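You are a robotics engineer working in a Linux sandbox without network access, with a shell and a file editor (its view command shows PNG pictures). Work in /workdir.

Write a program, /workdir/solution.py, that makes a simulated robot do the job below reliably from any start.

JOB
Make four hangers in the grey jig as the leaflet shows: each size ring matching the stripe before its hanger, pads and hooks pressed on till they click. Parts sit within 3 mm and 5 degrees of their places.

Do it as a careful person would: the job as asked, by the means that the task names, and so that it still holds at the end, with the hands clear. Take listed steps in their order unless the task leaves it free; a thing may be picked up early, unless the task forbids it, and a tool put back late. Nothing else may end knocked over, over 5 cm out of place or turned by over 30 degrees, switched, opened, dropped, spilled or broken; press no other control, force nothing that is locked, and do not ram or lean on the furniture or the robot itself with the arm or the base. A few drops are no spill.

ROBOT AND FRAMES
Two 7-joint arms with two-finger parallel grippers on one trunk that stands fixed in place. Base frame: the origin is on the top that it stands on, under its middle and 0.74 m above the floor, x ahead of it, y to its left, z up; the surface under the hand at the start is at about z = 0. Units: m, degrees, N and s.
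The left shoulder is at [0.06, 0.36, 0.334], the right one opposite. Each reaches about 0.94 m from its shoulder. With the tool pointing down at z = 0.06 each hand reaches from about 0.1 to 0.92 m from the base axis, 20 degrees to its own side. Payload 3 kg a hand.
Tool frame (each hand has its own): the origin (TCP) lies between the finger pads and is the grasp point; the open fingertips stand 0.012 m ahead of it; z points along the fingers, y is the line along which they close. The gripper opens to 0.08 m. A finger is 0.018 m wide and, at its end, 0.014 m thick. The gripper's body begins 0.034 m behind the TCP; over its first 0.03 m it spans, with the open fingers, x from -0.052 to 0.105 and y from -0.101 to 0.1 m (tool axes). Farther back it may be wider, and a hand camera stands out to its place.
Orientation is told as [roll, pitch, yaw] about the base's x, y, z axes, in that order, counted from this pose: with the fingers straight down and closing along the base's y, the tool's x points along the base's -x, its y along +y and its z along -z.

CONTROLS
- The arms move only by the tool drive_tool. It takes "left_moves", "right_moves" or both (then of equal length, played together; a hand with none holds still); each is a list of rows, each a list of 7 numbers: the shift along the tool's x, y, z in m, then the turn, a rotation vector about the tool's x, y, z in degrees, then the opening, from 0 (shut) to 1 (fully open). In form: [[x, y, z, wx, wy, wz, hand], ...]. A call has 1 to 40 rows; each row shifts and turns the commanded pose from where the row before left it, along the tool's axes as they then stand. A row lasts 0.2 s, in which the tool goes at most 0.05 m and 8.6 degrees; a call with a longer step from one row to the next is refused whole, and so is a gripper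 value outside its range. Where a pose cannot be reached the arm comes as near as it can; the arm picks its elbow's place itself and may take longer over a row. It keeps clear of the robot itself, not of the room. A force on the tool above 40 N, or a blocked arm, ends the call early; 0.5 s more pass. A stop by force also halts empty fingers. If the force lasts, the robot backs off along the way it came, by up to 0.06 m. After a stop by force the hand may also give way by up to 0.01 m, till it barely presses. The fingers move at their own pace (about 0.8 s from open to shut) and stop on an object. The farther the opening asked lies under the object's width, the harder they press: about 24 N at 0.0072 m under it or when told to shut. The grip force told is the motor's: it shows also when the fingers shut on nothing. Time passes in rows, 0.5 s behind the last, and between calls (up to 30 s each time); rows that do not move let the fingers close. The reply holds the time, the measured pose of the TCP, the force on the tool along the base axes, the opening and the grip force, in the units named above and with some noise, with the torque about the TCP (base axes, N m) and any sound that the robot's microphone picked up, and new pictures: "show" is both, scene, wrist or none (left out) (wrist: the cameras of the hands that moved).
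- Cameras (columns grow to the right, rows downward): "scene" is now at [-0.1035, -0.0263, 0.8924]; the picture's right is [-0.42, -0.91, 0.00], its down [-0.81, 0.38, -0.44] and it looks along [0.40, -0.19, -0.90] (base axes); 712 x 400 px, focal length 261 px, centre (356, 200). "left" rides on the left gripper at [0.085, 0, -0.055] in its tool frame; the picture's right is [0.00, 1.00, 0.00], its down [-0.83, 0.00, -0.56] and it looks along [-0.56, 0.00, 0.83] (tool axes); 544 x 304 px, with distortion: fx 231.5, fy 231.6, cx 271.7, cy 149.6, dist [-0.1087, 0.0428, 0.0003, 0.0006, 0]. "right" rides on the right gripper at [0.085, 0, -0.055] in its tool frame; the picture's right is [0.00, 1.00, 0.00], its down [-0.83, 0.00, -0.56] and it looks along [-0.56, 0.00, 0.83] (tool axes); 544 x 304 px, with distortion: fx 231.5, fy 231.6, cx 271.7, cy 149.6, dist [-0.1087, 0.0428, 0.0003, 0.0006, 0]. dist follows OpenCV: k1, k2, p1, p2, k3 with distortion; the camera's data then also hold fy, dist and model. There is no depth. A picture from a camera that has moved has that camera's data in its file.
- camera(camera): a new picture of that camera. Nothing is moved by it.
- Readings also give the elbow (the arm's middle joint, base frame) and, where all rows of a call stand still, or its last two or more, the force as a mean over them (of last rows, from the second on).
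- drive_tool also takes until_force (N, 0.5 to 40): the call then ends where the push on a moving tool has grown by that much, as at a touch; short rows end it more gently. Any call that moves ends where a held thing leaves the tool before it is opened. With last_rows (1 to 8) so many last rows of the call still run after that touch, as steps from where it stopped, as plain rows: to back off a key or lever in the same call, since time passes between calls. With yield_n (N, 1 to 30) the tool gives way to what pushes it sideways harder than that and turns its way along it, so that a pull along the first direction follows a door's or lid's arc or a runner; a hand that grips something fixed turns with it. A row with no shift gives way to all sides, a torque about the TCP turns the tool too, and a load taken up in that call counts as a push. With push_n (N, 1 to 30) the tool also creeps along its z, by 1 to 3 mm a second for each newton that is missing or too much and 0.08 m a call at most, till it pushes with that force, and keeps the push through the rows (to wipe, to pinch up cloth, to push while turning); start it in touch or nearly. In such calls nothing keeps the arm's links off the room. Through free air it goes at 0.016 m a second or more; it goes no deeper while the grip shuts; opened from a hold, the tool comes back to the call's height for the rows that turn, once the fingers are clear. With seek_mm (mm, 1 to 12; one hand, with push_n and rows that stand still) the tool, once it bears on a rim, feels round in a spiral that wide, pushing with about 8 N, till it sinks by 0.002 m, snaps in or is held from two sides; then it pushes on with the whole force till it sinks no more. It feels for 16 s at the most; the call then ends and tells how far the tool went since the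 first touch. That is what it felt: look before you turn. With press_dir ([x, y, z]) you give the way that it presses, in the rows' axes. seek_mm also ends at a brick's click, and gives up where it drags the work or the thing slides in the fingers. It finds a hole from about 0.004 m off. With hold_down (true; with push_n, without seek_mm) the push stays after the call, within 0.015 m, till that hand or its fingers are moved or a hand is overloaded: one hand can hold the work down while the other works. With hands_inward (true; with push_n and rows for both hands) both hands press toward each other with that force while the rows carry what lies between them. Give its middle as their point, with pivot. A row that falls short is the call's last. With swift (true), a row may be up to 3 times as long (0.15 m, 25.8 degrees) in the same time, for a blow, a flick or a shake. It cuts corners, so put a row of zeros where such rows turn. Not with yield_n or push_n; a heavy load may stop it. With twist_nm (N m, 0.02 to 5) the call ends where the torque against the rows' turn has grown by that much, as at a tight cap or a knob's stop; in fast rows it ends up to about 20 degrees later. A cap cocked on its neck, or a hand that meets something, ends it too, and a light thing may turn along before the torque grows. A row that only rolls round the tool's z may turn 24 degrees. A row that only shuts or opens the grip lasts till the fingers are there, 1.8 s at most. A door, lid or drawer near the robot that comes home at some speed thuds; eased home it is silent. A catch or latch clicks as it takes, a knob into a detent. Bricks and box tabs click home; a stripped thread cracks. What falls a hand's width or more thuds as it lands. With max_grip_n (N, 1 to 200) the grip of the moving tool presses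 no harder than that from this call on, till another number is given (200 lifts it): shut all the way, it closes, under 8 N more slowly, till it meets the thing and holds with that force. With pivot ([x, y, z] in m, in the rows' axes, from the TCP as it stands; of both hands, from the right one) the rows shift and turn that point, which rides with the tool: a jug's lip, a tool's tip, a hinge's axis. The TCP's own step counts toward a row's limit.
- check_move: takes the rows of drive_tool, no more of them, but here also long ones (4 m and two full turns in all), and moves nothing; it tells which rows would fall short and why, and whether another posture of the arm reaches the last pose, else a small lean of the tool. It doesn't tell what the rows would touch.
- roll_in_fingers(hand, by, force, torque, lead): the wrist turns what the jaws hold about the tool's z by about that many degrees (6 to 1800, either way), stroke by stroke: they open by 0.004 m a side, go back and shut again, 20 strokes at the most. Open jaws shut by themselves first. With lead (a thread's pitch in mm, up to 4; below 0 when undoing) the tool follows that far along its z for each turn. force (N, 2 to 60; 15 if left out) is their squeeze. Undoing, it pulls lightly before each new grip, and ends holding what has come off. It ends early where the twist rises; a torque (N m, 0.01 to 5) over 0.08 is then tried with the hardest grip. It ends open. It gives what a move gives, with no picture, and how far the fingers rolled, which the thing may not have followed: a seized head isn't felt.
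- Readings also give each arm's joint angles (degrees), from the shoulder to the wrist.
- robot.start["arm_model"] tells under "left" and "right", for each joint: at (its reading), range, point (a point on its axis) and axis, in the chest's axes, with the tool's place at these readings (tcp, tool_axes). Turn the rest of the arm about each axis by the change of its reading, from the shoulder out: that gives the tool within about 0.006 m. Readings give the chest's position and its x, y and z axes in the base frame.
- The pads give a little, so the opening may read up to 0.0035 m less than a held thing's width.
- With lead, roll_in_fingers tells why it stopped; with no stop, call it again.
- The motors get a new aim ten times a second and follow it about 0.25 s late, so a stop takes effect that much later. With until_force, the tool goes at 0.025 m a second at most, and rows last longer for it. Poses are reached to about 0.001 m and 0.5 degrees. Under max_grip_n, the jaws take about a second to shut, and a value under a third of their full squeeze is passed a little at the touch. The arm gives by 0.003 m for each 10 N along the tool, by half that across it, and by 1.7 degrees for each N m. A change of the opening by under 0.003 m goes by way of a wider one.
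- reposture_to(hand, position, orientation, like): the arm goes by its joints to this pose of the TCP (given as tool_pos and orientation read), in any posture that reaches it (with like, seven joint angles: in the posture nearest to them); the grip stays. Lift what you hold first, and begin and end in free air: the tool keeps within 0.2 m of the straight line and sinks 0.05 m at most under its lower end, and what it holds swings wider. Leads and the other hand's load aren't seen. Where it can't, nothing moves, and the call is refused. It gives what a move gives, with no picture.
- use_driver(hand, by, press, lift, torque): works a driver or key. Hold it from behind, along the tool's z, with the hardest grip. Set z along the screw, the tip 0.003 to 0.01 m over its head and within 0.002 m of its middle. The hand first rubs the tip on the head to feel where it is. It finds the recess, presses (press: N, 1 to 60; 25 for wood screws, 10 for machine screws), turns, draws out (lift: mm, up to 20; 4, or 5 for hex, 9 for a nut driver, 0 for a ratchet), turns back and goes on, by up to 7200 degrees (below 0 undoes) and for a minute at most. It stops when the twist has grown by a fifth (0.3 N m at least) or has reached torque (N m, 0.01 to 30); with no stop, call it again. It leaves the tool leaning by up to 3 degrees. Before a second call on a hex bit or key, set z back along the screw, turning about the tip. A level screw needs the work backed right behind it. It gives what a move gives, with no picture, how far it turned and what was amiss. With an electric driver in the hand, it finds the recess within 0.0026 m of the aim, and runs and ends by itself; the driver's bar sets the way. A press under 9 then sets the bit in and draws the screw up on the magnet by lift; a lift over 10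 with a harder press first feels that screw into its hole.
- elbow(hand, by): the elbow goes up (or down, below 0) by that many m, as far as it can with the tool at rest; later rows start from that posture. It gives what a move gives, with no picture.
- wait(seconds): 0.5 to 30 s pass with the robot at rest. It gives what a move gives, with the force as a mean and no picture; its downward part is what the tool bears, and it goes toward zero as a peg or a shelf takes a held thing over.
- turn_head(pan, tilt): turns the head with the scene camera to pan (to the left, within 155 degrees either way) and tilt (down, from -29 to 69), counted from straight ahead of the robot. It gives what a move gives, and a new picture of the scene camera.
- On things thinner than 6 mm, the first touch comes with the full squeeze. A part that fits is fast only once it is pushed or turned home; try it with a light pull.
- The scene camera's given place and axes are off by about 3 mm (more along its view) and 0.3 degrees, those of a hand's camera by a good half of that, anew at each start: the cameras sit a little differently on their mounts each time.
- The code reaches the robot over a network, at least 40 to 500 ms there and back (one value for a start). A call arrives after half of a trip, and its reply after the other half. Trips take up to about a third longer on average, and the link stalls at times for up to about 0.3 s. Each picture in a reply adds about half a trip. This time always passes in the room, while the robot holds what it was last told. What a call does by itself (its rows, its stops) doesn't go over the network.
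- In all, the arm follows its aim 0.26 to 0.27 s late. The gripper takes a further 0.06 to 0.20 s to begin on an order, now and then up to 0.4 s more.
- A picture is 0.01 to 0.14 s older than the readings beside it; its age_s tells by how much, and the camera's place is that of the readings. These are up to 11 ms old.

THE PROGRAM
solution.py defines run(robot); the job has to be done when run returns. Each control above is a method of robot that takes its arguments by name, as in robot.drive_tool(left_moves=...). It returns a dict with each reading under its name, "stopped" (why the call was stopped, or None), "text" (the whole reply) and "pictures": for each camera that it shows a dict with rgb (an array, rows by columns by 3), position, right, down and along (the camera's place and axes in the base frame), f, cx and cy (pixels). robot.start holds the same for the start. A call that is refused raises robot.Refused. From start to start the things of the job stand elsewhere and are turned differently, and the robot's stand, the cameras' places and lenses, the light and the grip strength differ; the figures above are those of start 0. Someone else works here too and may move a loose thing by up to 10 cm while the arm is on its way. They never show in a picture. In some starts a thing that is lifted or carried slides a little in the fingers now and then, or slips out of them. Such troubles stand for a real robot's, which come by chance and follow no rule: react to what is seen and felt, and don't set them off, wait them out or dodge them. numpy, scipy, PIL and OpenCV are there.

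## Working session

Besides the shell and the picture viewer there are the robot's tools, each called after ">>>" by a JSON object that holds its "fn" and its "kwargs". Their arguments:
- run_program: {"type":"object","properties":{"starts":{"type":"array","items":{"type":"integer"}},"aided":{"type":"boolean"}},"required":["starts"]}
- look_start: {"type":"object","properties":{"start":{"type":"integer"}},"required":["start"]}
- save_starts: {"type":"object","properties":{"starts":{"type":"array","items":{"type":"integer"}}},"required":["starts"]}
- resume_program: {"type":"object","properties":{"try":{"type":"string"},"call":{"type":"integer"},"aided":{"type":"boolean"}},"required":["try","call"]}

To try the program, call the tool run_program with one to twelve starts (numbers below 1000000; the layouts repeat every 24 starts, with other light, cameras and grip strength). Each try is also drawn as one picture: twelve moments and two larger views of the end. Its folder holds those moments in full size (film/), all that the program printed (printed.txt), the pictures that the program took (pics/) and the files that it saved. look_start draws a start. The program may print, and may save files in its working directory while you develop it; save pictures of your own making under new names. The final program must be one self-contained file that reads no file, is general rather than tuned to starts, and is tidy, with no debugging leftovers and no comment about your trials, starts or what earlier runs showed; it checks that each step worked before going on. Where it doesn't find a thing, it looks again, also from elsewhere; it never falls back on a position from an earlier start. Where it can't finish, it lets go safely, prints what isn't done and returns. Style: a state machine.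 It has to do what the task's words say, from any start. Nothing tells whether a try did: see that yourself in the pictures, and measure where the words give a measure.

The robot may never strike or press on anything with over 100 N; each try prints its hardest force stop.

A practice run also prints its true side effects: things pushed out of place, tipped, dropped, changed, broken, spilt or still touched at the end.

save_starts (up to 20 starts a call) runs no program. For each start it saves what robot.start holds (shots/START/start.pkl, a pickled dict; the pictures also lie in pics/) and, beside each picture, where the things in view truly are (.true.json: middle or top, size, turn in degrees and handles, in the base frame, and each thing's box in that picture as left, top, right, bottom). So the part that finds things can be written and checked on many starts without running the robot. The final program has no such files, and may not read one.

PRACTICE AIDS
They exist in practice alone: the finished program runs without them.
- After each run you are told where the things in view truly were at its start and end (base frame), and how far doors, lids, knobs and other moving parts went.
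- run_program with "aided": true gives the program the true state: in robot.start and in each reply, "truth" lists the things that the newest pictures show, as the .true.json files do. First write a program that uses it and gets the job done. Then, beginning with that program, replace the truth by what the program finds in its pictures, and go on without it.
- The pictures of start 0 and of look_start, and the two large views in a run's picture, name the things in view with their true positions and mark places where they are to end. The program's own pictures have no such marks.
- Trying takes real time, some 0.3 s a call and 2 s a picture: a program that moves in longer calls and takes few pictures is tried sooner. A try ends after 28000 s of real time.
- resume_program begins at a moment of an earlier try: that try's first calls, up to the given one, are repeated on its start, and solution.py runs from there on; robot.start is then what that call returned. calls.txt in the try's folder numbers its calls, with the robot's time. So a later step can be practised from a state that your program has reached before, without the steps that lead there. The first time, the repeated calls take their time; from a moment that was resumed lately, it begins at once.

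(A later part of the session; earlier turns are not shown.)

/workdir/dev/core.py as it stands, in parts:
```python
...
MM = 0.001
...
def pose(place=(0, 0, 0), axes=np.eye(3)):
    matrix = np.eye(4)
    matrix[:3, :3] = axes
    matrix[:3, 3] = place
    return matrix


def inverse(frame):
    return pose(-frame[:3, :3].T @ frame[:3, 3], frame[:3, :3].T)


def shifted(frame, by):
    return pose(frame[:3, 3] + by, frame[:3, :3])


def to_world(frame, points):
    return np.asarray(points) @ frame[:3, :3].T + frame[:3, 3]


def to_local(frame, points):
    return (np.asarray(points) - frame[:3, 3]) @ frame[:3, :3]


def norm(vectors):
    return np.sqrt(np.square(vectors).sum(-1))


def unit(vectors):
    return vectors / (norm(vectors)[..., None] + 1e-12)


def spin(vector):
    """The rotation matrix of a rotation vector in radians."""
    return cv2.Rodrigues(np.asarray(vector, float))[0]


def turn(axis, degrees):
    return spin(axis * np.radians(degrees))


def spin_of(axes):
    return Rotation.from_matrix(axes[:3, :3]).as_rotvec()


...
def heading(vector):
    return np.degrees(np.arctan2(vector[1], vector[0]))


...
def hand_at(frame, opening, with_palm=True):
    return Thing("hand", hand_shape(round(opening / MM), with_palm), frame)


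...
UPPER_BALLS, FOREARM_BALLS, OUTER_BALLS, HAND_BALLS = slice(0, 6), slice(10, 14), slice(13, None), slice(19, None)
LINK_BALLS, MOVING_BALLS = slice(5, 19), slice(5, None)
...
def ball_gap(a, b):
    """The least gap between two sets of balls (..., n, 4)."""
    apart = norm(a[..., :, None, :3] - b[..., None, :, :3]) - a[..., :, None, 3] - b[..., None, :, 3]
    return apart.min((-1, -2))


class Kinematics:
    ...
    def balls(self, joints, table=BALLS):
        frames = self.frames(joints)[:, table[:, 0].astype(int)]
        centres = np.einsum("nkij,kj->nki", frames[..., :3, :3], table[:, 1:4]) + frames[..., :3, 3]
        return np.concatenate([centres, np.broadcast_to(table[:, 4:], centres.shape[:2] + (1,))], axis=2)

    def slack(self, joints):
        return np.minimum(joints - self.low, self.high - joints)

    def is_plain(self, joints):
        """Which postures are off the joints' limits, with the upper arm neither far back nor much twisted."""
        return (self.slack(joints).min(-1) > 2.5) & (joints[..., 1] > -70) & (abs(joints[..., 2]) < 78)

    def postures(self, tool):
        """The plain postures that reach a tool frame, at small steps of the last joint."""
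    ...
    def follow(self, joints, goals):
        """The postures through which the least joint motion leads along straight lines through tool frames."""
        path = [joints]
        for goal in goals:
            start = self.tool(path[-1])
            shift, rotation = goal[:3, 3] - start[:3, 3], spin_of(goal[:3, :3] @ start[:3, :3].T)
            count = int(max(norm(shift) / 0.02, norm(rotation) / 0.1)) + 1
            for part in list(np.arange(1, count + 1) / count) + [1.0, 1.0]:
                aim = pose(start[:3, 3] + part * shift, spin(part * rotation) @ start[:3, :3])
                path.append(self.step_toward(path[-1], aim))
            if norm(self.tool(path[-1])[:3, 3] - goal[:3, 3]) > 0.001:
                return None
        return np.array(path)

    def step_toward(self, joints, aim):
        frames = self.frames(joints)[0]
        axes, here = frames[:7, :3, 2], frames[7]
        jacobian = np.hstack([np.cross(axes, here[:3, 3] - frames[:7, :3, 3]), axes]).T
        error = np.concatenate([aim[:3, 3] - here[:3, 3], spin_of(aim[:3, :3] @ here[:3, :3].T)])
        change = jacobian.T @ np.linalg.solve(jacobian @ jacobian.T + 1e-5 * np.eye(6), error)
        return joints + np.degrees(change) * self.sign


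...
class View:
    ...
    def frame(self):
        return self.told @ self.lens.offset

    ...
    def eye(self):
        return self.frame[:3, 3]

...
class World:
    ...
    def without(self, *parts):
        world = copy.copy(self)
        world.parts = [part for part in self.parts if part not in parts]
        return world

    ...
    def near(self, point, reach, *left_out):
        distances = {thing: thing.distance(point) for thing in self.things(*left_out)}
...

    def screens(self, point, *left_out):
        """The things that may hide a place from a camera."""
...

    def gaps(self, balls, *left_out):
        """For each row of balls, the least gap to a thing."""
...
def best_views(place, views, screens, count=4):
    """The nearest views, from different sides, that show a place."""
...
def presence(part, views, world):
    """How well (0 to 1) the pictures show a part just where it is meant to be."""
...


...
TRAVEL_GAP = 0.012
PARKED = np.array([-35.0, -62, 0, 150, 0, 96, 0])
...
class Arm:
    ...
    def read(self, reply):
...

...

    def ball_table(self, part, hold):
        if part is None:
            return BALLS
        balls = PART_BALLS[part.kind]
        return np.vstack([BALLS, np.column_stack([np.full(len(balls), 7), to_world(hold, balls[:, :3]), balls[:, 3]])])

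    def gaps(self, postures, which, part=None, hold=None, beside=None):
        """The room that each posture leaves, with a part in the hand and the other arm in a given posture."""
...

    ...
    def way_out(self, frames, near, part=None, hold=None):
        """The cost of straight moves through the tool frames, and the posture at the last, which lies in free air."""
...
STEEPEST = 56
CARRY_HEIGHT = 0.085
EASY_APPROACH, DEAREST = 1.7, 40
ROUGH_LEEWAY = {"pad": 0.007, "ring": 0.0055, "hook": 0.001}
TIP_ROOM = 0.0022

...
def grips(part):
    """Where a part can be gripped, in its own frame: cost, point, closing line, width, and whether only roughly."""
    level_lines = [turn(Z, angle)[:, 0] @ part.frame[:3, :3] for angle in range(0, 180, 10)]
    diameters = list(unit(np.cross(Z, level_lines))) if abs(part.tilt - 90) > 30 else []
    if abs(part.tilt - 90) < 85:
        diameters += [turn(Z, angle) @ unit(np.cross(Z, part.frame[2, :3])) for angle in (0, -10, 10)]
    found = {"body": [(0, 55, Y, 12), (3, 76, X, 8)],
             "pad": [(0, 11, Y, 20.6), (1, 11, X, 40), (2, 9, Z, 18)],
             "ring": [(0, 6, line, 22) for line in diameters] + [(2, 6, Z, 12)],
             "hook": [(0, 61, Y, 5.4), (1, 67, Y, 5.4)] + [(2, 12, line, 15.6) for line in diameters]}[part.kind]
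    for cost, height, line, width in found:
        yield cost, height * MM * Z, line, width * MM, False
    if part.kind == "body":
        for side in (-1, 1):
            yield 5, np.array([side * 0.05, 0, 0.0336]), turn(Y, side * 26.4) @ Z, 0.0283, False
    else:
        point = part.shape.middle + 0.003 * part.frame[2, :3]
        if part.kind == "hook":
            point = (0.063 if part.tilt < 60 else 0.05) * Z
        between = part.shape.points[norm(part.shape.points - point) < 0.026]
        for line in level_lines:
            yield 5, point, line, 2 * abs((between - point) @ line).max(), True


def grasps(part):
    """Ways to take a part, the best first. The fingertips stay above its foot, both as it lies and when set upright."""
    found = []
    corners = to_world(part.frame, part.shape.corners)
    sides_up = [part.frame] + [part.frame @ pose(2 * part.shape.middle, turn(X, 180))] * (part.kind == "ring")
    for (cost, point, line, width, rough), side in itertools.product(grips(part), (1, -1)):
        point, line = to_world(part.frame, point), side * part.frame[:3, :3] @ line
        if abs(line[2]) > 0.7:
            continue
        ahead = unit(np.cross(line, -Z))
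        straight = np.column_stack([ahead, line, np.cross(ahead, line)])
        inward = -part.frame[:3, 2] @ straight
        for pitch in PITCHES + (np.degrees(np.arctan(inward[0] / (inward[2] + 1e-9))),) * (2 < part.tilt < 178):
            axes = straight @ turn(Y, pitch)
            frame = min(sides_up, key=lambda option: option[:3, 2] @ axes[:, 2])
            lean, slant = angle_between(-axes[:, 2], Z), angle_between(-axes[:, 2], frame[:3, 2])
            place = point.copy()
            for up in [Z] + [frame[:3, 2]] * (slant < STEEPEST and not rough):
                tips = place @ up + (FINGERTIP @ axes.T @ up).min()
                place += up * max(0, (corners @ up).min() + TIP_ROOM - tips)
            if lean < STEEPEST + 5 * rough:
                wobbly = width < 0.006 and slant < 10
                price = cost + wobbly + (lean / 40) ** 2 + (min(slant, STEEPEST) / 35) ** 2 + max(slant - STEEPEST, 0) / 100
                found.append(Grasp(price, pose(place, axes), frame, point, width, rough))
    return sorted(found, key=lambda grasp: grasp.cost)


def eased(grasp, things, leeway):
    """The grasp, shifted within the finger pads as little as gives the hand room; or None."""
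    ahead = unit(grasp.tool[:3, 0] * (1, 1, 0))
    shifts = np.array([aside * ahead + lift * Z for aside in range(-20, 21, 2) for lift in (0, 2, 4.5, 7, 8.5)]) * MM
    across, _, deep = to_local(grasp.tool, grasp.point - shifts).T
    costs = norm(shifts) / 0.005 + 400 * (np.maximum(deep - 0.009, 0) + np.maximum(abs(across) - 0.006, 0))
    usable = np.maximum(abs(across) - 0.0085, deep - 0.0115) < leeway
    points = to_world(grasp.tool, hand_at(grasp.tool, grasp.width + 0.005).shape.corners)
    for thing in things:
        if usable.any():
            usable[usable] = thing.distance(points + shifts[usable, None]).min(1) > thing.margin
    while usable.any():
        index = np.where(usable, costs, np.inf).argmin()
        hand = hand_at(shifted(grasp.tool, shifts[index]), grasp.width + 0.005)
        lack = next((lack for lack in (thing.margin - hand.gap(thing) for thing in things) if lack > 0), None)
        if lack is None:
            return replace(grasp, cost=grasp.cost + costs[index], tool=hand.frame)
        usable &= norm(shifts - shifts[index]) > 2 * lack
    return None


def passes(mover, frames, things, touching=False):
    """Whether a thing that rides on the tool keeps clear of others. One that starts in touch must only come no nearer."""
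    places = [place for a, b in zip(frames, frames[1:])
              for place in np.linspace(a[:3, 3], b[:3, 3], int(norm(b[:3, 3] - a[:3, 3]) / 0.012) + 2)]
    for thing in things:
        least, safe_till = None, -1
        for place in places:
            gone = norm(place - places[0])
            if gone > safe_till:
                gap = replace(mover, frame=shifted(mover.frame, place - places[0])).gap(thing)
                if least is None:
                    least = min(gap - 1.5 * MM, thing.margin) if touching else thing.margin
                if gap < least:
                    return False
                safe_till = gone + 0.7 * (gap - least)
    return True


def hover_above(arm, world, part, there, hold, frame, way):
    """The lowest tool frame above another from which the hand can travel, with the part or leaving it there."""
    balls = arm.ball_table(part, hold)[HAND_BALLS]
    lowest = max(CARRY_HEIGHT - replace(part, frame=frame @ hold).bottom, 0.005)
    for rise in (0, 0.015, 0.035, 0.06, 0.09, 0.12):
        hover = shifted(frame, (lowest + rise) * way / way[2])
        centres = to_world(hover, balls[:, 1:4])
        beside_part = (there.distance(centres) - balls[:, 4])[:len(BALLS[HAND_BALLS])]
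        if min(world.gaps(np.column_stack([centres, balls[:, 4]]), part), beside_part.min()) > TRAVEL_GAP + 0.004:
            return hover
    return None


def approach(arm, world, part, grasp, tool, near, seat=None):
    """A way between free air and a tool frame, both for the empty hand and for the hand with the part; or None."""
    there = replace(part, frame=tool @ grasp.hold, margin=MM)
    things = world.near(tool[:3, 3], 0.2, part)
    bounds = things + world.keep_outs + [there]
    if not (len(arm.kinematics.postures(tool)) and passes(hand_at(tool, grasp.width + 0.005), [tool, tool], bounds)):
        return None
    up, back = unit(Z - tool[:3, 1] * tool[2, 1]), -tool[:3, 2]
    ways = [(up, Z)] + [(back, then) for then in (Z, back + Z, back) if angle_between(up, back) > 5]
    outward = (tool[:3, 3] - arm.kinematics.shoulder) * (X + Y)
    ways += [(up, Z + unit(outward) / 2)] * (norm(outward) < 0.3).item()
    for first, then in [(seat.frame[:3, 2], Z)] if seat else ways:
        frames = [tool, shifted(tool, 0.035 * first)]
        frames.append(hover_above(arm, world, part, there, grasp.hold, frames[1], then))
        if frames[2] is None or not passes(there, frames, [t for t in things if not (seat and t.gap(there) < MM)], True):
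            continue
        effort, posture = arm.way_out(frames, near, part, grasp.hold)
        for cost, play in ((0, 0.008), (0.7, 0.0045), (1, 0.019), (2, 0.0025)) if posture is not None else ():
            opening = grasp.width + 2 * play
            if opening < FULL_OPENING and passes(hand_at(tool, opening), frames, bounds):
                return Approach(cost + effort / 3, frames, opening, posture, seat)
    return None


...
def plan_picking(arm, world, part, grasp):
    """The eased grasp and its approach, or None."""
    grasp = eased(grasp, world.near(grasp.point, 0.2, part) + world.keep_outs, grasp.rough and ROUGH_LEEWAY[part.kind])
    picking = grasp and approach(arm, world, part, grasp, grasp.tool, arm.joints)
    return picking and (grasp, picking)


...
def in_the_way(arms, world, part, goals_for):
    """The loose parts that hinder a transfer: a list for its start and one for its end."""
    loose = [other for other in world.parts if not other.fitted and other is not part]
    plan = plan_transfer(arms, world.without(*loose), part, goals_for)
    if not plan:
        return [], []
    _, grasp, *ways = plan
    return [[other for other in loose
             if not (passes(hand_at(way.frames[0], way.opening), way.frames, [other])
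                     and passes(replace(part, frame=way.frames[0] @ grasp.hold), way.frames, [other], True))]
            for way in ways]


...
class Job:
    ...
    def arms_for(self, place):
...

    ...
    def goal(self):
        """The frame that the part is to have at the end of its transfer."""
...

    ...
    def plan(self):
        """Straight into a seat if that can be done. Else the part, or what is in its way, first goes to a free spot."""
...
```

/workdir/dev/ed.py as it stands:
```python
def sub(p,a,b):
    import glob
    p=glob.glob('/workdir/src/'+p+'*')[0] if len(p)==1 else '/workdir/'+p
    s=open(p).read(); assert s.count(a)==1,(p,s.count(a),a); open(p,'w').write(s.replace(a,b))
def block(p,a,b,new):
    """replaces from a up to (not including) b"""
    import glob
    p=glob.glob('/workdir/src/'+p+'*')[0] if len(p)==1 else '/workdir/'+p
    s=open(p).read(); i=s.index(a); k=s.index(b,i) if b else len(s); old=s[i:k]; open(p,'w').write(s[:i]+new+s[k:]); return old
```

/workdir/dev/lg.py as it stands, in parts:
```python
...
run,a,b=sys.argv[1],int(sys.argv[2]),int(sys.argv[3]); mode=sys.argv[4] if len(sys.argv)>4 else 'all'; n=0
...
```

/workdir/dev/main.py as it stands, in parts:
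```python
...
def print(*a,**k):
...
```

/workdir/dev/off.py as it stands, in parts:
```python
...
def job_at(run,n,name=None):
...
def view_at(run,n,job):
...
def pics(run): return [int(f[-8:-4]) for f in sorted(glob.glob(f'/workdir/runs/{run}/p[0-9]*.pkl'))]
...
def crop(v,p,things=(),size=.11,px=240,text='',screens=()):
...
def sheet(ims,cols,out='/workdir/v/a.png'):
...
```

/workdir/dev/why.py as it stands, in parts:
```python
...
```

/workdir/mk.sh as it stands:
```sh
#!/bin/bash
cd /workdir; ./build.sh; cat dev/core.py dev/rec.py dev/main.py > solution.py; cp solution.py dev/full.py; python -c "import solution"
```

View /workdir/v/a.png

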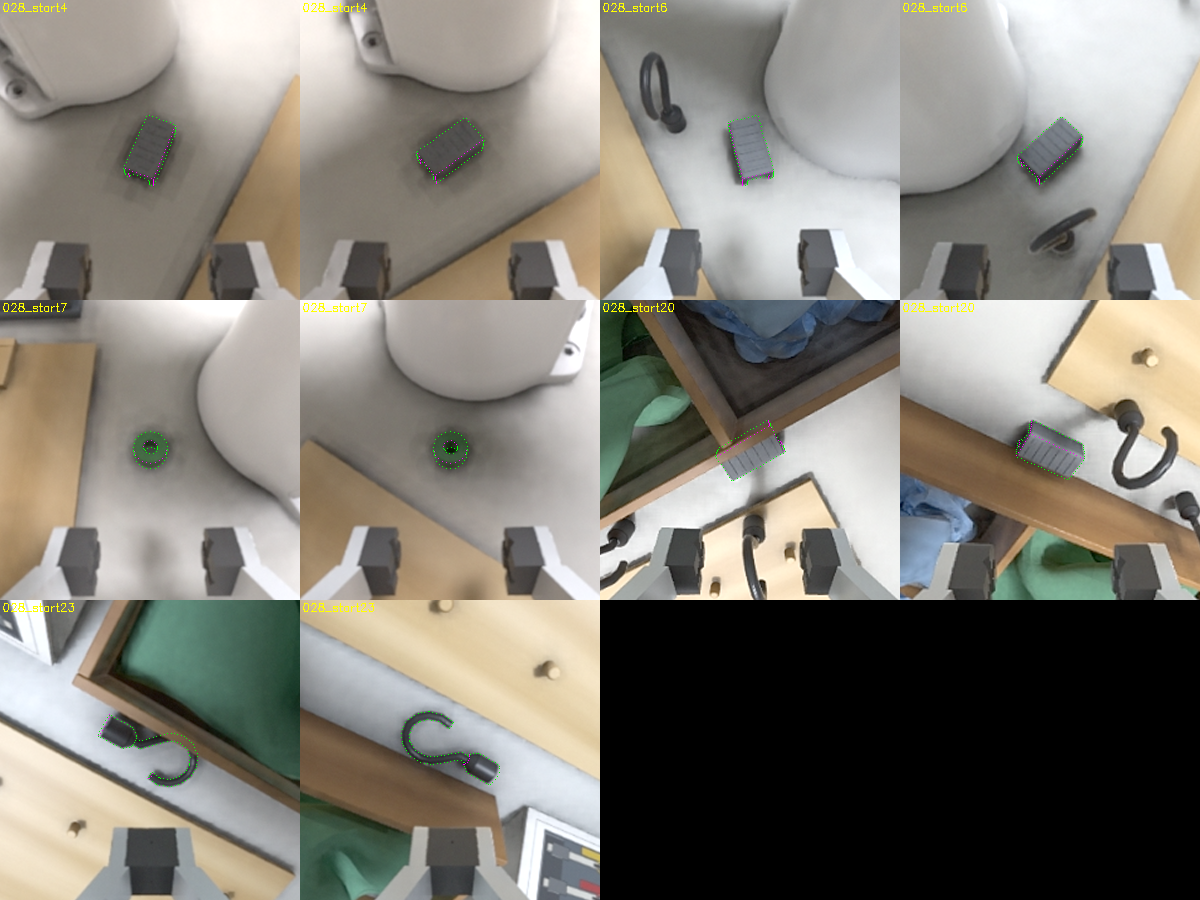

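```bash
cd /workdir/dev && export OMP_NUM_THREADS=1 OPENBLAS_NUM_THREADS=1 && cat >> why.py <<'E'
def why_approach(G,arm,world,part,grasp,tool=None):
    globals().update({k:v for k,v in G.items() if not k.startswith('why')})
    tool=grasp.tool if tool is None else tool
    there = replace(part, frame=tool @ grasp.hold, margin=MM)
    things = world.near(tool[:3, 3], 0.2, part); bounds = things + world.keep_outs + [there]
    bad=[t.kind for t in bounds if not passes(hand_at(tool, grasp.width + 0.005), [tool, tool], [t])]
    if bad: return f'static {bad}'
    up, back = unit(Z - tool[:3, 1] * tool[2, 1]), -tool[:3, 2]
    outward = (tool[:3, 3] - arm.kinematics.shoulder) * (X + Y); out=[]
    for first,then in [(up,Z),(back,Z),(back,back+Z),(back,back),(up,Z+unit(outward)/2)]:
        frames = [tool, shifted(tool, 0.035 * first)]
        frames.append(hover_above(arm, world, part, there, grasp.hold, frames[1], then))
        if frames[2] is None: out.append('hover'); continue
        bad=[t.kind for t in things if not passes(there,frames,[t],True)]
        if bad: out.append(f'part{bad}'); continue
        e,q=arm.way_out(frames,arm.joints,part,grasp.hold)
        if q is None:
            Q=arm.kinematics.postures(tool); Q=Q[arm.gaps(Q,LINK_BALLS,part,grasp.hold)>TRAVEL_GAP]; C=collections.Counter()
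            for q in Q:
                P=arm.kinematics.follow(q,frames[1:])
                C['none' if P is None else 'lim%d'%(arm.kinematics.slack(P).min(0).argmin()+1) if not arm.kinematics.is_plain(P).all() else 'links' if arm.gaps(P,LINK_BALLS,part,grasp.hold).min()<TRAVEL_GAP else 'end' if arm.gaps(P[-1],MOVING_BALLS,part,grasp.hold)[0]<TRAVEL_GAP+.002 else 'OK']+=1
            out.append(str(dict(C))); continue
        out.append('hand'+str([t.kind for t in bounds if not passes(hand_at(tool,grasp.width+.005),frames,[t])]))
    return ' '.join(out).replace("'",'')
E
cat > q9.py <<'E'
from off import *
from why import *
for run,n in (('028_start4',464),('028_start7',464),('028_start20',339),('028_start23',690)):
    j=job_at(run,n,'plan'); p=j.part; w=j.world; w=w.without(*[q for q in w.parts if q is not p and not q.fitted]); a=j.arms_for(p.middle)[0]
    if norm((p.middle-a.other.kinematics.shoulder)[:2])<.2: a=a.other
    print(run,a.side,len(a.barred)); k=0
    for g in grasps(p):
        e=eased(g,w.near(g.point,.2,p)+w.keep_outs,g.rough and ROUGH_LEEWAY[p.kind])
        if e and len(a.kinematics.postures(e.tool)):
            k+=1
            if k<8: print(' w',round(g.width*1e3),g.rough,e.tool[:3,2].round(2),e.tool[:3,0].round(1),(1000*to_local(e.tool,g.point)).round(),why_approach(globals(),a,w,p,e))
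E
python q9.py; python lg.py 028_start6 205 214 d | grep -v check; python lg.py 028_start4 296 405 '#' | grep -v lift | cut -c1-130
```

```text
028_start4 right 0
 w 45 True [-0.38  0.14 -0.91] [ 0.9 -0.3 -0.4] [-14.  -0.  12.] hover {lim6: 23, lim5: 4} {lim6: 24, lim5: 3} {lim6: 25, lim5: 2} {lim6: 25, lim5: 2}
 w 44 True [-0.35  0.2  -0.91] [ 0.8 -0.5 -0.4] [-12.  -0.  11.] hover {lim6: 24} {lim6: 24} {lim6: 24} {lim6: 24}
 w 42 True [-0.31  0.26 -0.91] [ 0.7 -0.6 -0.4] [-11.   0.  11.] hover {lim6: 25, lim5: 2} {lim6: 26, lim5: 1} {lim6: 27} {lim6: 26, lim5: 1}
 w 39 True [-0.26  0.31 -0.91] [ 0.6 -0.7 -0.4] [-14.  -0.  12.] hover {lim6: 21, lim5: 3} {lim6: 22, lim5: 2} {lim6: 23, lim5: 1} {lim6: 23, lim5: 1}
 w 41 True [-0.51 -0.09 -0.86] [ 0.8  0.1 -0.5] [-14.  -0.  15.] hover {lim6: 10} {lim6: 10} {lim6: 10} {lim6: 10}
 w 43 True [-0.52  0.   -0.86] [ 0.9 -0.  -0.5] [-11.   0.  13.] hover {lim6: 8} {lim6: 8} {lim6: 8} {lim6: 8}
 w 44 True [-0.51  0.09 -0.86] [ 0.8 -0.1 -0.5] [-9. -0. 12.] hover {lim6: 10} {lim6: 10} {lim6: 10} {lim6: 10}
028_start7 left 0
 w 22 True [-0.45 -0.26 -0.86] [ 0.7  0.4 -0.5] [-10.   0.  15.] {lim6: 18} {lim6: 18} {lim6: 18} {lim6: 18} {lim6: 18}
 w 22 True [-0.48 -0.18 -0.86] [ 0.8  0.3 -0.5] [-7.  0. 16.] {lim6: 17} {lim6: 17} {lim6: 17} {lim6: 17} {lim6: 17}
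 w 22 True [-0.51 -0.09 -0.86] [ 0.8  0.1 -0.5] [-10.  -0.  15.] {lim6: 18} {lim6: 18} {lim6: 18} {lim6: 18} {lim6: 18}
028_start20 right 0
 w 40 False [ 0.21  0.   -0.98] [-1.  -0.  -0.2] [-6.  0.  8.] {} {} {} {} part[boxes]
 w 40 False [ 0.41  0.01 -0.91] [0.9 0.  0.4] [ 6. -0. 11.] {} {} {} {} part[boxes]
 w 40 False [ 0.41  0.01 -0.91] [-0.9 -0.  -0.4] [2. 0. 5.] {} {} {} {} part[boxes]
 w 40 False [ 0.51  0.01 -0.86] [-0.9 -0.  -0.5] [1. 0. 6.] {} {} {} {} part[boxes]
 w 40 False [ 0.57  0.01 -0.82] [0.8 0.  0.6] [-2. -0.  6.] {} {} {} {} part[boxes]
 w 40 False [ 0.69  0.01 -0.72] [0.7 0.  0.7] [-6. -0.  9.] {} {} {} {} part[boxes]
 w 43 True [ 0.2  -0.04 -0.98] [-1.   0.2 -0.2] [-9. -0. 14.] {} {} {} {} part[boxes]
028_start23 right 4
 w 51 True [ 0.21 -0.   -0.98] [-1.   0.  -0.2] [ 0.  0. 12.] static ['hook']
 w 50 True [ 0.2  -0.04 -0.98] [-1.   0.2 -0.2] [-2. -0. 12.] static ['hook']
 w 51 True [ 0.4   0.07 -0.91] [-0.9 -0.2 -0.4] [ 5.  0. 11.] static ['hook']
 w 51 True [ 0.41 -0.   -0.91] [-0.9  0.  -0.4] [ 5.  0. 11.] static ['hook']
 w 50 True [ 0.4  -0.07 -0.91] [-0.9  0.2 -0.4] [ 5.  0. 11.] static ['hook']
 w 51 True [ 0.51  0.09 -0.86] [-0.8 -0.1 -0.5] [ 7.  0. 11.] static ['hook']
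 w 51 True [ 0.52 -0.   -0.86] [-0.9  0.  -0.5] [ 7.  0. 11.] static ['hook']
206 drive l 442.0 [0.2042,-0.3285,0.1163] [0.2,-30.8,-159.9] [0.1,0.1,0.1] 0.0367
207 drive l {'max_grip_n': 200} 443.3 [0.2038,-0.3283,0.1162] [0.3,-30.8,-159.9] [-0.1,-1.0,-0.2] 0.0616
209 drive l 448.1 [0.2021,-0.3266,0.0477] [0.0,-31.1,-160.1] [0.7,0.5,-0.2] 0.0616
211 drive l 451.6 [0.1866,-0.3329,0.0168] [-0.4,-30.8,-159.9] [-0.7,0.1,0.0] 0.0616
212 drive l {'max_grip_n': 6} 456.7 [0.1868,-0.333,0.0168] [-0.4,-30.8,-159.9] [0.2,0.3,0.4] 0.0
213 drive l {'max_grip_n': 200} 458.4 [0.1868,-0.333,0.0168] [-0.4,-30.8,-159.8] [-0.2,-0.1,0.0] 0.0607
213# TROUBLE pick the fingers did not close on the pad as planned pad[ 0.167 -0.34 0.008] yaw82 tilt0 c0.65 TRUE d[1.1 0.5 0.5] yaw83 tilt0
214 drive l 460.5 [0.2026,-0.3276,0.1162] [0.0,-31.1,-160.1] [0.0,0.6,-0.3] 0.0607
296# inspect > plan pad[ 0.448 -0.569 0.013] yaw77 tilt30 c0.43 TRUE d[ 0.3 -0.8 -0.5] yaw-103 tilt26
296# plan > pick pad[ 0.448 -0.569 0.013] yaw77 tilt30 c0.43 right w40 open56 roughFalse lean[0,30] -> STAGE [ 0.3 -0.67 -0. ]
314# release > choose pad[ 0.3 -0.67 0.009] yaw90 tilt0 c0.43 TRUE d[148. 100. 3.5] yaw-103 tilt26
318# inspect > plan pad[ 0.3 -0.67 0.008] yaw90 tilt0 c0.59 TRUE d[-0.2 -0.3 0.5] yaw-90 tilt0
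318# plan > pick pad[ 0.3 -0.67 0.008] yaw90 tilt0 c0.59 right w21 open37 roughFalse lean[12,12] -> pad of hanger 4 [ 0.251 -0.06 
336# release > choose pad[ 0.251 -0.06 0.038] yaw90 tilt0 c0.59 TRUE d[0.4 0.1 0.5] yaw-89 tilt0
344# inspect > plan pad[ 0.198 -0.438 0.01 ] yaw125 tilt90 c0.46 TRUE d[-0.1 0.2 0.7] yaw-55 tilt90
344# plan > pick pad[ 0.198 -0.438 0.01 ] yaw125 tilt90 c0.46 right w43 open59 roughTrue lean[12,36] -> STAGE [ 0.307 -0.666 0.013
366# release > choose pad[ 0.299 -0.67 0.01 ] yaw115 tilt90 c0.46 TRUE d[-101. 231.6 0.7] yaw-55 tilt90
372# inspect > plan pad[ 0.293 -0.67 0.01 ] yaw-67 tilt90 c0.62 TRUE d[-0.5 -0.4 0.7] yaw-67 tilt90
372# plan > pick pad[ 0.293 -0.67 0.01 ] yaw-67 tilt90 c0.62 right w40 open56 roughFalse lean[52,36] -> STAGE [ 0.301 -0.67 0. ]
390# release > choose pad[ 0.301 -0.671 0.008] yaw-90 tilt0 c0.62 TRUE d[-7.9 1.3 2.5] yaw-67 tilt90
400# inspect > plan pad[ 0.157 -0.432 0.009] yaw97 tilt0 c0.35 TRUE d[-1.2 0.2 0.5] yaw96 tilt0
400# plan > inspect hook[ 0.178 -0.494 0.035] yaw148 tilt0 c0.60
405# inspect > plan hook[ 0.178 -0.495 0.035] yaw149 tilt0 c0.57 TRUE d[ 0.2 -0.5 0.2] yaw149 tilt0
405# plan > pick hook[ 0.178 -0.495 0.035] yaw149 tilt0 c0.57 right w5 open21 roughFalse lean[35,35] -> STAGE [ 0.28 -0.55 0.008]
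```

```bash
cd /workdir/dev && export OMP_NUM_THREADS=1 OPENBLAS_NUM_THREADS=1 && sed -n 1,58p ../src/b_geom.py | grep -A3 "^def " | grep -v '^--\|^$' | head -50; cat > q9.py <<'E'
from off import *
j=job_at('028_start20',339,'plan'); p=j.part; w=j.world; w2=w.without(*[q for q in w.parts if q is not p and not q.fitted]); a=j.arms[1]
for g in grasps(p)[:60]:
    e=eased(g,w2.near(g.point,.2,p)+w.keep_outs,0)
    if e:
        Q=a.kinematics.postures(e.tool); b=a.kinematics.balls(Q,a.ball_table(p,e.hold)); o=a.other.kinematics.balls(PARKED)
        print(len(Q),w.gaps(b[:,LINK_BALLS],p).max(),ball_gap(b,o).max(),ball_gap(b[:, UPPER_BALLS], b[:, OUTER_BALLS]).max(),ball_gap(b[:, FOREARM_BALLS], b[:, HAND_BALLS]).max(), a.gaps(Q,LINK_BALLS,p,e.hold).max(),a.gaps(Q,LINK_BALLS).max())
        print(bool(approach(a,w2,p,e,e.tool,a.joints)))
print([(q.kind,q.middle) for q in w.near(p.middle,.15)])
E
python q9.py
```

```text
def pose(place=(0, 0, 0), axes=np.eye(3)):
    matrix = np.eye(4)
    matrix[:3, :3] = axes
    matrix[:3, 3] = place
def inverse(frame):
    return pose(-frame[:3, :3].T @ frame[:3, 3], frame[:3, :3].T)
def shifted(frame, by):
    return pose(frame[:3, 3] + by, frame[:3, :3])
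def to_world(frame, points):
    return np.asarray(points) @ frame[:3, :3].T + frame[:3, 3]
def to_local(frame, points):
    return (np.asarray(points) - frame[:3, 3]) @ frame[:3, :3]
def norm(vectors):
    return np.sqrt(np.square(vectors).sum(-1))
def unit(vectors):
    return vectors / (norm(vectors)[..., None] + 1e-12)
def spin(vector):
    """The rotation matrix of a rotation vector in radians."""
    return cv2.Rodrigues(np.asarray(vector, float))[0]
def turn(axis, degrees):
    return spin(axis * np.radians(degrees))
def spin_of(axes):
    return Rotation.from_matrix(axes[:3, :3]).as_rotvec()
def angle_between(a, b):
    return float(np.degrees(np.arccos(np.clip(unit(a) @ unit(b), -1, 1))))
def heading(vector):
    return np.degrees(np.arctan2(vector[1], vector[0]))
173 0.003125486834238647 0.487946269481318 0.2569811850314206 0.1354063303768845 0.003125486834238647 0.003125486834238647
False
87 -0.0002561710445760715 0.487946269481318 0.2240847541544419 0.14365111216315798 -0.0002561710445760715 -0.0002561710445760715
False
79 -0.0018145976775352374 0.487946269481318 0.232345136215321 0.14493273436429113 -0.0018145976775352374 -0.0018145976775352374
False
72 -0.003225868691160677 0.487946269481318 0.209319530148681 0.13881873358346453 -0.003225868691160677 -0.003225868691160677
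False
75 -0.008522625799164435 0.487946269481318 0.19538311853492124 0.13093931294207004 -0.008522625799164435 -0.008522625799164435
False
36 -0.0036427709480936488 0.487946269481318 0.15066197125795477 0.11119938602169921 -0.0036427709480936488 -0.0036427709480936488
False
[('pad', array([ 0.48 , -0.278,  0.008])), ('table', array([ 0. ,  0. , -0.1])), ('boxes', array([0.597, 0.14 , 0.03 ])), ('board', array([ 0.33 , -0.166,  0.01 ])), ('hook', array([ 0.43 , -0.253,  0.043])), ('clothes', array([0.601, 0.14 , 0.093])), ('hook', array([ 0.472, -0.162,  0.035]))]
```

```bash
cd /workdir/dev && export OMP_NUM_THREADS=1 OPENBLAS_NUM_THREADS=1 && python - <<'E'
from ed import *
sub('n','ROUGH_LEEWAY = {"pad": 0.007, "ring": 0.0055, "hook": 0.001}\n','')
sub('n','[turn(Z, angle)[:, 0] @ part.frame[:3, :3] for','[turn(Z, heading(part.frame[:, 0]) + angle)[:, 0] @ part.frame[:3, :3] for')
block('n','''        point = part.shape.middle + 0.003''','''

def grasps''','''        for point, reach in [(part.shape.middle + 0.003 * part.frame[2, :3], 0.05)] + (
                [((0.063 if part.tilt < 60 else 0.05) * Z, 0.026)] * (part.kind == "hook")):
            between = part.shape.points[norm(part.shape.points - point) < reach]
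            for line in level_lines:
                yield 5, point, line, 2 * abs((between - point) @ line).max(), True
''')
block('n','def eased(','    points = to_world(grasp.tool, hand_at','''def eased(grasp, part, things):
    """The grasp, shifted as little as gives the hand room, with the part's width still between the pads; or None."""
    ahead = unit(grasp.tool[:3, 0] * (1, 1, 0))
    shifts = np.array([aside * ahead + lift * Z for aside in range(-20, 21, 2) for lift in (0, 2, 4.5, 7, 8.5)]) * MM
    across, _, deep = to_local(grasp.tool, grasp.point - shifts).T
    costs = norm(shifts) / 0.005 + 400 * (np.maximum(deep - 0.009, 0) + np.maximum(abs(across) - 0.006, 0))
    usable = (abs(across) < 0.0085) & (deep < 0.0115)
    if grasp.rough:
        across, sideways, deep = to_local(grasp.tool, to_world(part.frame, part.shape.points) - shifts[:, None]).T
        between = sideways * ((abs(across) < 0.0075) & (abs(deep - 0.002) < 0.0085))
        usable = np.minimum(between.max(0), -between.min(0)) > grasp.width * (0.4 if part.kind == "ring" else 0.42)
''')
block('n','''    places = [place for a, b in zip''','''

def hover_above''','''    stops, gone = [], 0
    for a, b in zip(frames, frames[1:]):
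        length = norm((b - a)[:3, 3]) + 0.1 * norm(spin_of(inverse(a) @ b))
        stops += [(gone + share * length, replace(mover, frame=blend(a, b, share) @ inverse(frames[0]) @ mover.frame))
                  for share in np.linspace(0, 1, int(length / 0.012) + 2)]
        gone += length
    for thing in things:
        least, safe_till = None, -1
        for gone, moved in stops:
            if gone > safe_till:
                gap = moved.gap(thing)
                if least is None:
                    least = min(gap - 1.5 * MM, thing.margin) if touching else thing.margin
                if gap < least:
                    return False
                safe_till = gone + 0.7 * (gap - least)
    return True
''')
block('n','''    up, back = unit(Z''','''        if frames[2] is None''','''    for first, then in [(shifted(tool, LEAD_IN * seat.frame[:3, 2]), Z)] if seat else ways_out(tool):
        frames = [tool, first, hover_above(arm, world, part, there, grasp.hold, first, then)]
''')
sub('n','def approach(','''def ways_out(tool):
    """Ways to leave a contact: a tool frame just off it and a direction from there. A leaning tool may be set more upright."""
    up, back = unit(Z - tool[:3, 1] * tool[2, 1]), -tool[:3, 2]
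    ways = [(shifted(tool, LEAD_IN * up), Z)]
    if angle_between(up, back) > 5:
        ways += [(shifted(tool, LEAD_IN * back), then) for then in (Z, back + Z, back)]
        ways += [(pose(tool[:3, 3] + LEAD_IN * back, turn(unit(np.cross(back, up)), 12) @ tool[:3, :3]), then)
                 for then in (back + Z, back)]
    return ways


def approach(''')
sub('n','CARRY_HEIGHT = 0.085','CARRY_HEIGHT, LEAD_IN = 0.085, 0.035')
sub('n','eased(grasp, world.near(grasp.point, 0.2, part) + world.keep_outs, grasp.rough and ROUGH_LEEWAY[part.kind])','eased(grasp, part, world.near(grasp.point, 0.2, part) + world.keep_outs)')
sub('n','effort, posture = arm.way_out(','effort, posture = arm.within(world).way_out(')
block('n','''    return [[other for other in loose''','''

''','''
    def hindering(way, margin):
        return [other for other in loose
                if not (passes(hand_at(way.frames[0], way.opening), way.frames, [replace(other, margin=margin)])
                        and passes(replace(part, frame=way.frames[0] @ grasp.hold), way.frames, [other], True))]
    return [hindering(way, 0.002) or hindering(way, 0.02) for way in ways]''')
sub('m','''    def ball_table(''','''    def within(self, world):
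        """A stand-in for this arm, to plan with in a changed world."""
        arm = copy.copy(self)
        arm.world = world
        return arm

    def ball_table(''')
sub('b','def angle_between(','''def blend(a, b, share):
    """The frame that lies such a share of the way from one frame to another."""
    return pose(a[:3, 3] + share * (b - a)[:3, 3], a[:3, :3] @ spin(share * cv2.Rodrigues(a[:3, :3].T @ b[:3, :3])[0]))


def angle_between(''')
block('d','''            for part in list(np.arange(1''','''            if norm(self.tool(path[-1])''','''            for share in list(np.arange(1, count + 1) / count) + [1.0, 1.0]:
                path.append(self.step_toward(path[-1], blend(start, goal, share)))
''')
s=open('why.py').read().replace('eased(g,w.near(g.point,.2,p)+w.keep_outs,g.rough and ROUGH_LEEWAY[p.kind])','eased(g,p,w.near(g.point,.2,p)+w.keep_outs)').replace('[(up,Z),(back,Z),(back,back+Z),(back,back),(up,Z+unit(outward)/2)]','ways_out(tool)').replace('shifted(tool, 0.035 * first)]','first]').replace("    tool=grasp.tool if","    arm=arm.within(world); tool=grasp.tool if"); open('why.py','w').write(s)
E
cd .. && ./mk.sh && cd dev && cat > q9.py <<'E'
from off import *
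from why import *
def show(j):
    p=j.part; t=time.process_time(); j.tried_grasps=[]; j.setbacks=[]
    try:
        o=j.plan().__name__
        if o=='pick': o=f"{j.arm.side} w{j.grasp.width*1000:.0f} r{j.grasp.rough:d} {(1000*to_local(j.grasp.tool,j.grasp.point)).round()} lean{[round(angle_between(x[:3,2],-Z)) for x in(*j.picking.frames[:2],j.placing.frames[0])]} {j.picking.posture.round()} {j.placing.seat.label if j.placing.seat else ('STAGE',j.goal[:3,3],round(angle_between(j.goal[:3,2],Z)))}"
        else: o+=' '+j.part.kind
    except Trouble as e: o='NONE'
    return f'{o} {time.process_time()-t:.0f}s'
if __name__=='__main__':
  for run,n in (('028_start4',464),('028_start6',197),('028_start7',464),('028_start20',339),('028_start23',690)):
    j=job_at(run,n,'plan'); p=j.part; w=j.world; o=show(j); print(run,o)
    if 'NONE' not in o: continue
    w=w.without(*[q for q in w.parts if q is not p and not q.fitted]); a=j.arms_for(p.middle)[0]
    if norm((p.middle-a.other.kinematics.shoulder)[:2])<.2: a=a.other
    k=0
    for g in grasps(p):
        e=eased(g,p,w.near(g.point,.2,p)+w.keep_outs)
        if e and len(a.kinematics.postures(e.tool)):
            k+=1
            if k<8: print(' w',round(g.width*1e3),g.rough,e.tool[:3,2].round(2),e.tool[:3,0].round(1),(1000*to_local(e.tool,g.point)).round(),why_approach(globals(),a,w,p,e))
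E
python q9.py
```

```text
028_start4 inspect hook 12s
028_start6 inspect hook 5s
028_start7 NONE 10s
 w 22 True [-0.45 -0.25 -0.86] [ 0.7  0.4 -0.5] [-10.  -0.  15.] {lim6: 17} {lim6: 17} {lim6: 17} {lim6: 17} {lim6: 3, lim5: 14} {lim6: 8, lim5: 9}
 w 22 True [-0.49 -0.17 -0.86] [ 0.8  0.3 -0.5] [-8.  0. 14.] {lim6: 18} {lim6: 18} {lim6: 18} {lim6: 18} {lim6: 4, lim5: 14} {lim6: 9, lim5: 9}
 w 22 True [-0.51 -0.08 -0.86] [ 0.8  0.1 -0.5] [-10.  -0.  15.] {lim6: 18, lim5: 1} {lim6: 19} {lim6: 19} {lim6: 19} {lim6: 4, lim5: 15} {lim6: 9, lim5: 10}
028_start20 inspect hook 3s
028_start23 right w71 r1 [3. 0. 7.] lean[24, 24, 33] [ 56.  12. -40. 148. 118.   0. -99.] ('STAGE', array([ 0.265, -0.57 ,  0.011]), 96) 5s
```

```bash
cd /workdir/dev && export OMP_NUM_THREADS=1 OPENBLAS_NUM_THREADS=1 && python - <<'E'
from ed import *
block('d','''        change = jacobian.T @''','''

''','''        for _ in range(2):
            change = jacobian.T @ np.linalg.solve(jacobian @ jacobian.T + 1e-5 * np.eye(6), error)
            moved = joints + np.degrees(change) * self.sign
            halted = self.slack(moved) < np.minimum(self.slack(joints), 3)
            if not halted.any():
                break
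            jacobian[:, halted.argmax()] = 0
        return moved''')
sub('d','''    def step_toward(self, joints, aim):
''','''    def step_toward(self, joints, aim):
        """The posture after the least joint motion toward a near tool frame. A joint halts at its limit."""
''')
E
cd .. && ./mk.sh && cd dev && python q9.py; cat t17.py t18.py | head -70
```

```text
028_start4 inspect hook 11s
028_start6 inspect hook 6s
028_start7 NONE 9s
 w 22 True [-0.45 -0.25 -0.86] [ 0.7  0.4 -0.5] [-10.  -0.  15.] {none: 6, lim6: 11} {lim6: 8, none: 9} {lim6: 8, none: 9} {lim6: 8, none: 9} {none: 3, lim6: 14} {none: 4, lim6: 13}
 w 22 True [-0.49 -0.17 -0.86] [ 0.8  0.3 -0.5] [-8.  0. 14.] {none: 6, lim6: 12} {lim6: 8, none: 10} {lim6: 8, none: 10} {lim6: 8, none: 10} {none: 3, lim6: 15} {none: 4, lim5: 1, lim6: 13}
 w 22 True [-0.51 -0.08 -0.86] [ 0.8  0.1 -0.5] [-10.  -0.  15.] {none: 5, lim6: 13, lim5: 1} {lim6: 7, none: 11, lim5: 1} {lim6: 7, none: 11, lim5: 1} {lim6: 7, none: 11, lim5: 1} {none: 3, lim6: 16} {none: 4, lim6: 14, lim5: 1}
028_start20 inspect hook 3s
028_start23 right w71 r1 [3. 0. 7.] lean[24, 24, 33] [ 56.  12. -40. 148. 118.   0. -99.] ('STAGE', array([ 0.265, -0.57 ,  0.011]), 96) 5s
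from data import *
from mock import *
import sys
from multiprocessing import Pool
def work(run):
    out=[]; n=int(run.split('start')[1]); f=f'/tmp/w{run}.pkl'
    w,sv,cl=scene(run); t0=time.time()
    if os.path.exists(f) and 'new' not in sys.argv: w.parts=[Thing(k,SHAPES[k],fr,colour=c) for k,c,fr in pickle.load(open(f,'rb'))]
    else:
        update_parts(w,sv); out.append(f"survey {time.time()-t0:.0f}s missing {[k for k in KIT if w.missing(k)]}")
        for p,vs in cl.items(): update_parts(w,vs+sv,np.array(p),.04)
        pickle.dump([(p.kind,p.colour,p.frame) for p in w.parts],open(f,'wb'))
    robot,_,arms=setup(n)
    for a in arms: a.world=w; a.joints=PARKED.copy(); robot.q[a.side]=PARKED.copy()
    B=[Seat('',('body',''),w.jig.frame@s) for s in JIG_SLOTS][::-1]
    S=B+[Seat('',('pad',''),s,b) for b in B for s in PAD_SEATS]+[Seat('',('ring',c),RING_SEAT,b) for b,c in zip(B[::-1],HUES)]+[Seat('',('hook',''),HOOK_SEAT,b) for b in B]
    for kind in SHAPES:
        todo=sorted([p for p in w.parts if p.kind==kind],key=lambda p:-round(min(p.tilt,180-p.tilt)/40)); tries=0
        while todo and tries<(12 if kind=='pad' else 7):
            p=todo.pop(0); tries+=1; t0=time.time(); A=sorted(arms,key=lambda a:abs(norm((p.middle-a.kinematics.shoulder)[:2])-.4))
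            seats=[s for s in S if not s.part and s.name==p.name]; plan=plan_transfer(A,w,p,lambda g:seat_goals(p,g,seats))
            if not plan: sp=w.free_spots(p); plan=plan_transfer(A,w,p,lambda g:spot_goals(p,g,sp))
            dt=time.time()-t0; d=f"{kind}{p.middle.round(2)[:2]}t{p.tilt:.0f}"
            if not plan: out.append(f"NONE {d} {dt:.0f}s"); continue
            a,g,pi,pl=plan
            try:
                a.other.park(); a.travel(pi.posture); a.held,a.hold=p,g.hold; a.travel(pl.posture)
            except Trouble as e: out.append(f'{str(e)[4:]} {a.side} {a.joints.round()} {a.other.joints.round()} {(pl if a.held else pi).posture.round()}'); a.other.joints=robot.q[a.other.side]=PARKED.copy(); a.joints=robot.q[a.side]=pl.posture
            a.held=None; p.frame=pl.frames[0]@g.hold
            lean=[angle_between(x.frames[0][:3,2],-Z) for x in(pi,pl)]
            if not pl.seat or max(lean)>30 or dt>3: out.append(f"{d} {a.side[0]} w{g.width*1000:.0f}+{(pi.opening-g.width)*500:.0f}{'R'*g.rough} {lean[0]:.0f}/{lean[1]:.0f} {'' if pl.seat else f'stage{p.tilt:.0f}'} {dt:.0f}s")
            if pl.seat: pl.seat.part=p; p.frame=pl.seat.frame
            else:
                if p.tilt<35: p.frame=pose(p.middle*(1,1,0)+w.floor(p.middle[None])*Z,turn(Z,heading(p.frame[:,0])))
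                elif kind=='hook':
                    R=turn(Z,heading(p.frame[:,2])+90)@turn(X,96); p.frame=pose(p.frame[:3,3],R); p.frame[2,3]+=w.floor(p.middle[None])[0]-p.bottom
                todo.insert(0,p)
    return f"{n}: "+' | '.join(out)
if __name__=='__main__':
    cv2.setNumThreads(1); R=[r for r in RUNS if len(sys.argv)<3 or r.split('start')[1] in sys.argv]
    for o in Pool(2).imap(work,R): print(o,flush=True)
from data import *
from mock import *
def ws(run):
    n=int(run.split('start')[1]); w,sv,cl=scene(run); w.parts=[Thing(k,SHAPES[k],fr,colour=c) for k,c,fr in pickle.load(open(f'/tmp/w{run}.pkl','rb'))]
    robot,_,arms=setup(n)
    for a in arms: a.world=w; a.joints=PARKED.copy(); robot.q[a.side]=PARKED.copy()
    return w,arms,sv,cl
if __name__=='__main__':
    for run in RUNS:
        P=pickle.load(open(f'/tmp/w{run}.pkl','rb')); print(run,[sum(k==kk for kk,_,_ in P) for k in SHAPES],[round(angle_between(f[:3,2],Z)) for k,c,f in sorted(P,key=lambda p:p[0])])
    w,arms,sv,cl=ws(RUNS[0]); p=w.parts[0]; G=grasps(p); print(p.kind,len(G)); g=G[0]; print(g)
    h=hand_at(g.tool,g.width+.005); print([(t.kind,round(h.gap(t),4)) for t in w.near(p.middle,.2)])
```

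```bash
cd /workdir/dev && export OMP_NUM_THREADS=1 OPENBLAS_NUM_THREADS=1 && cat > q10.py <<'E'
from off import *
ims=[]
for run,n in (('028_start2',822),('028_start21',769)):
    j=job_at(run,n,'final_check'); V=[view_at(run,k,j) for k in pics(run) if j.n<k<=n]
    for s in j.seats: print(s.label[:4],*[f'{presence(s.part,[v],j.world):.2f}'[1:] for v in V[:3]],f"={presence(s.part,best_views(s.part.top,V[:3],j.world.screens(s.part.middle,s.part)),j.world):.2f}",end=' | ')
    s=j.seats[15]; print([round(presence(s.part,[v],j.world),2) for v in V])
    ims+=[crop(v,s.part.middle,[s.part],.09,240,run,j.world.screens(s.part.middle)) for v in V[:3]+V[-2:]]
sheet(ims,5)
E
python q10.py; python lg.py 028_start23 650 676 d | grep -v "check \|check_hold >" | cut -c1-140
```

```text
body .65 .63 .66 =0.65 | body .76 .76 .77 =0.78 | body .81 .75 .81 =0.80 | body .74 .57 .72 =0.74 | pad  .09 .57 .06 =0.57 | pad  .28 .52 .44 =0.44 | pad  .47 .49 .48 =0.52 | pad  .46 .45 .49 =0.51 | pad  .51 .49 .52 =0.52 | pad  .67 .57 .53 =0.62 | pad  .52 .34 .59 =0.57 | pad  .49 .56 .60 =0.57 | ring .47 .61 .12 =0.47 | ring .51 .43 .33 =0.33 | ring .33 .37 .30 =0.36 | ring .35 .03 .32 =0.00 | hook .65 .50 .00 =0.59 | hook .56 .46 .58 =0.54 | hook .51 .56 .50 =0.51 | hook .70 .42 .54 =0.64 | [np.float64(0.35), np.float64(0.03), np.float64(0.32), np.float64(0.58), np.float64(0.27), np.float64(0.51), np.float64(0.37), np.float64(0.51), np.float64(0.37), np.float64(0.21), np.float64(0.25)]
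body .78 .73 .75 =0.76 | body .83 .75 .80 =0.81 | body .86 .75 .83 =0.82 | body .76 .60 .74 =0.74 | pad  .65 .64 .69 =0.67 | pad  .00 .68 .43 =0.68 | pad  .61 .48 .62 =0.59 | pad  .53 .61 .61 =0.63 | pad  .77 .63 .62 =0.70 | pad  .64 .63 .62 =0.67 | pad  .62 .66 .69 =0.68 | pad  .58 .35 .68 =0.66 | ring .75 .57 .38 =0.75 | ring .56 .60 .43 =0.43 | ring .38 .57 .50 =0.50 | ring .60 .21 .52 =0.00 | hook .68 .64 .35 =0.68 | hook .65 .66 .67 =0.68 | hook .73 .74 .60 =0.71 | hook .76 .00 .69 =0.74 | [np.float64(0.6), np.float64(0.21), np.float64(0.52), np.float64(0.54), np.float64(0.56), np.float64(0.26), np.float64(0.3)]
650# inspect > plan hook[ 0.482 -0.339 0.035] yaw62 tilt0 c0.51 TRUE d[-118.9 278.9 86.2] yaw-90 tilt0
650# plan > pick hook[ 0.482 -0.339 0.035] yaw62 tilt0 c0.51 left w16 open32 roughFalse lean[35,35] -> STAGE [0.319 0.21 0.008]
654 drive l {'max_grip_n': 200} 1262.6 [0.4403,-0.339,0.1019] [-0.3,35.0,-179.9] [0.4,0.4,0.1] 0.0313
656 drive l 1266.4 [0.4577,-0.3393,0.0469] [0.1,35.0,179.9] [-0.2,-0.2,0.3] 0.0313
657# TROUBLE pick the hook is not where it was hook[ 0.482 -0.339 0.035] yaw62 tilt0 c0.51 TRUE d[-118.9 278.9 86.2] yaw-90 tilt0
658 drive l 1268.2 [0.4393,-0.338,0.1014] [0.3,35.1,180.0] [-1.0,-0.1,0.2] 0.0313
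664# inspect > plan hook[ 0.482 -0.34 0.035] yaw61 tilt0 c0.58 TRUE d[-119.2 279.8 86.2] yaw-90 tilt0
664# plan > pick hook[ 0.482 -0.34 0.035] yaw61 tilt0 c0.58 right w37 open53 roughTrue lean[0,0] -> STAGE [0.319 0.21 0.008]
666 drive r {'max_grip_n': 200} 1295.7 [0.4764,-0.339,0.1482] [-0.1,-0.1,-9.8] [0.2,0.3,-0.6] 0.0532
668 drive r 1299.2 [0.4764,-0.3381,0.0979] [-0.1,0.0,-10.3] [-0.3,0.2,0.4] 0.0532
670 drive r 1302.3 [0.4769,-0.3401,0.0642] [-0.1,0.0,-9.8] [-0.4,0.4,-0.5] 0.0532
671 drive r {'max_grip_n': 6} 1308.0 [0.4751,-0.3407,0.0644] [0.2,0.4,-9.6] [-5.9,-1.0,2.7] 0.0267
672 drive r 1310.0 [0.4781,-0.3375,0.0958] [0.1,-0.5,-10.4] [1.1,0.1,-0.7] 0.0
673 drive r {'until_force': 1.5} 1311.0 [0.4762,-0.3384,0.0978] [0.1,0.0,-9.9] [0.1,0.2,-0.2] 0.0
674 drive r 1312.3 [0.4758,-0.3398,0.1483] [-0.4,-0.1,-9.8] [0.3,0.2,0.1] 0.0
674# lift > carry hook[ 0.482 -0.34 0.035] yaw61 tilt0 c0.58
674# TROUBLE check_hold the hook slipped out of the fingers hook[ 0.483 -0.341 0.119] yaw61 tilt1 c0.58 TRUE d[-119.8 281.3 2.2] yaw-90 tilt
674# TROUBLE carry the hook slipped out of the fingers hook[ 0.483 -0.341 0.119] yaw61 tilt1 c0.58 TRUE d[-119.8 281.3 2.2] yaw-90 tilt0
```

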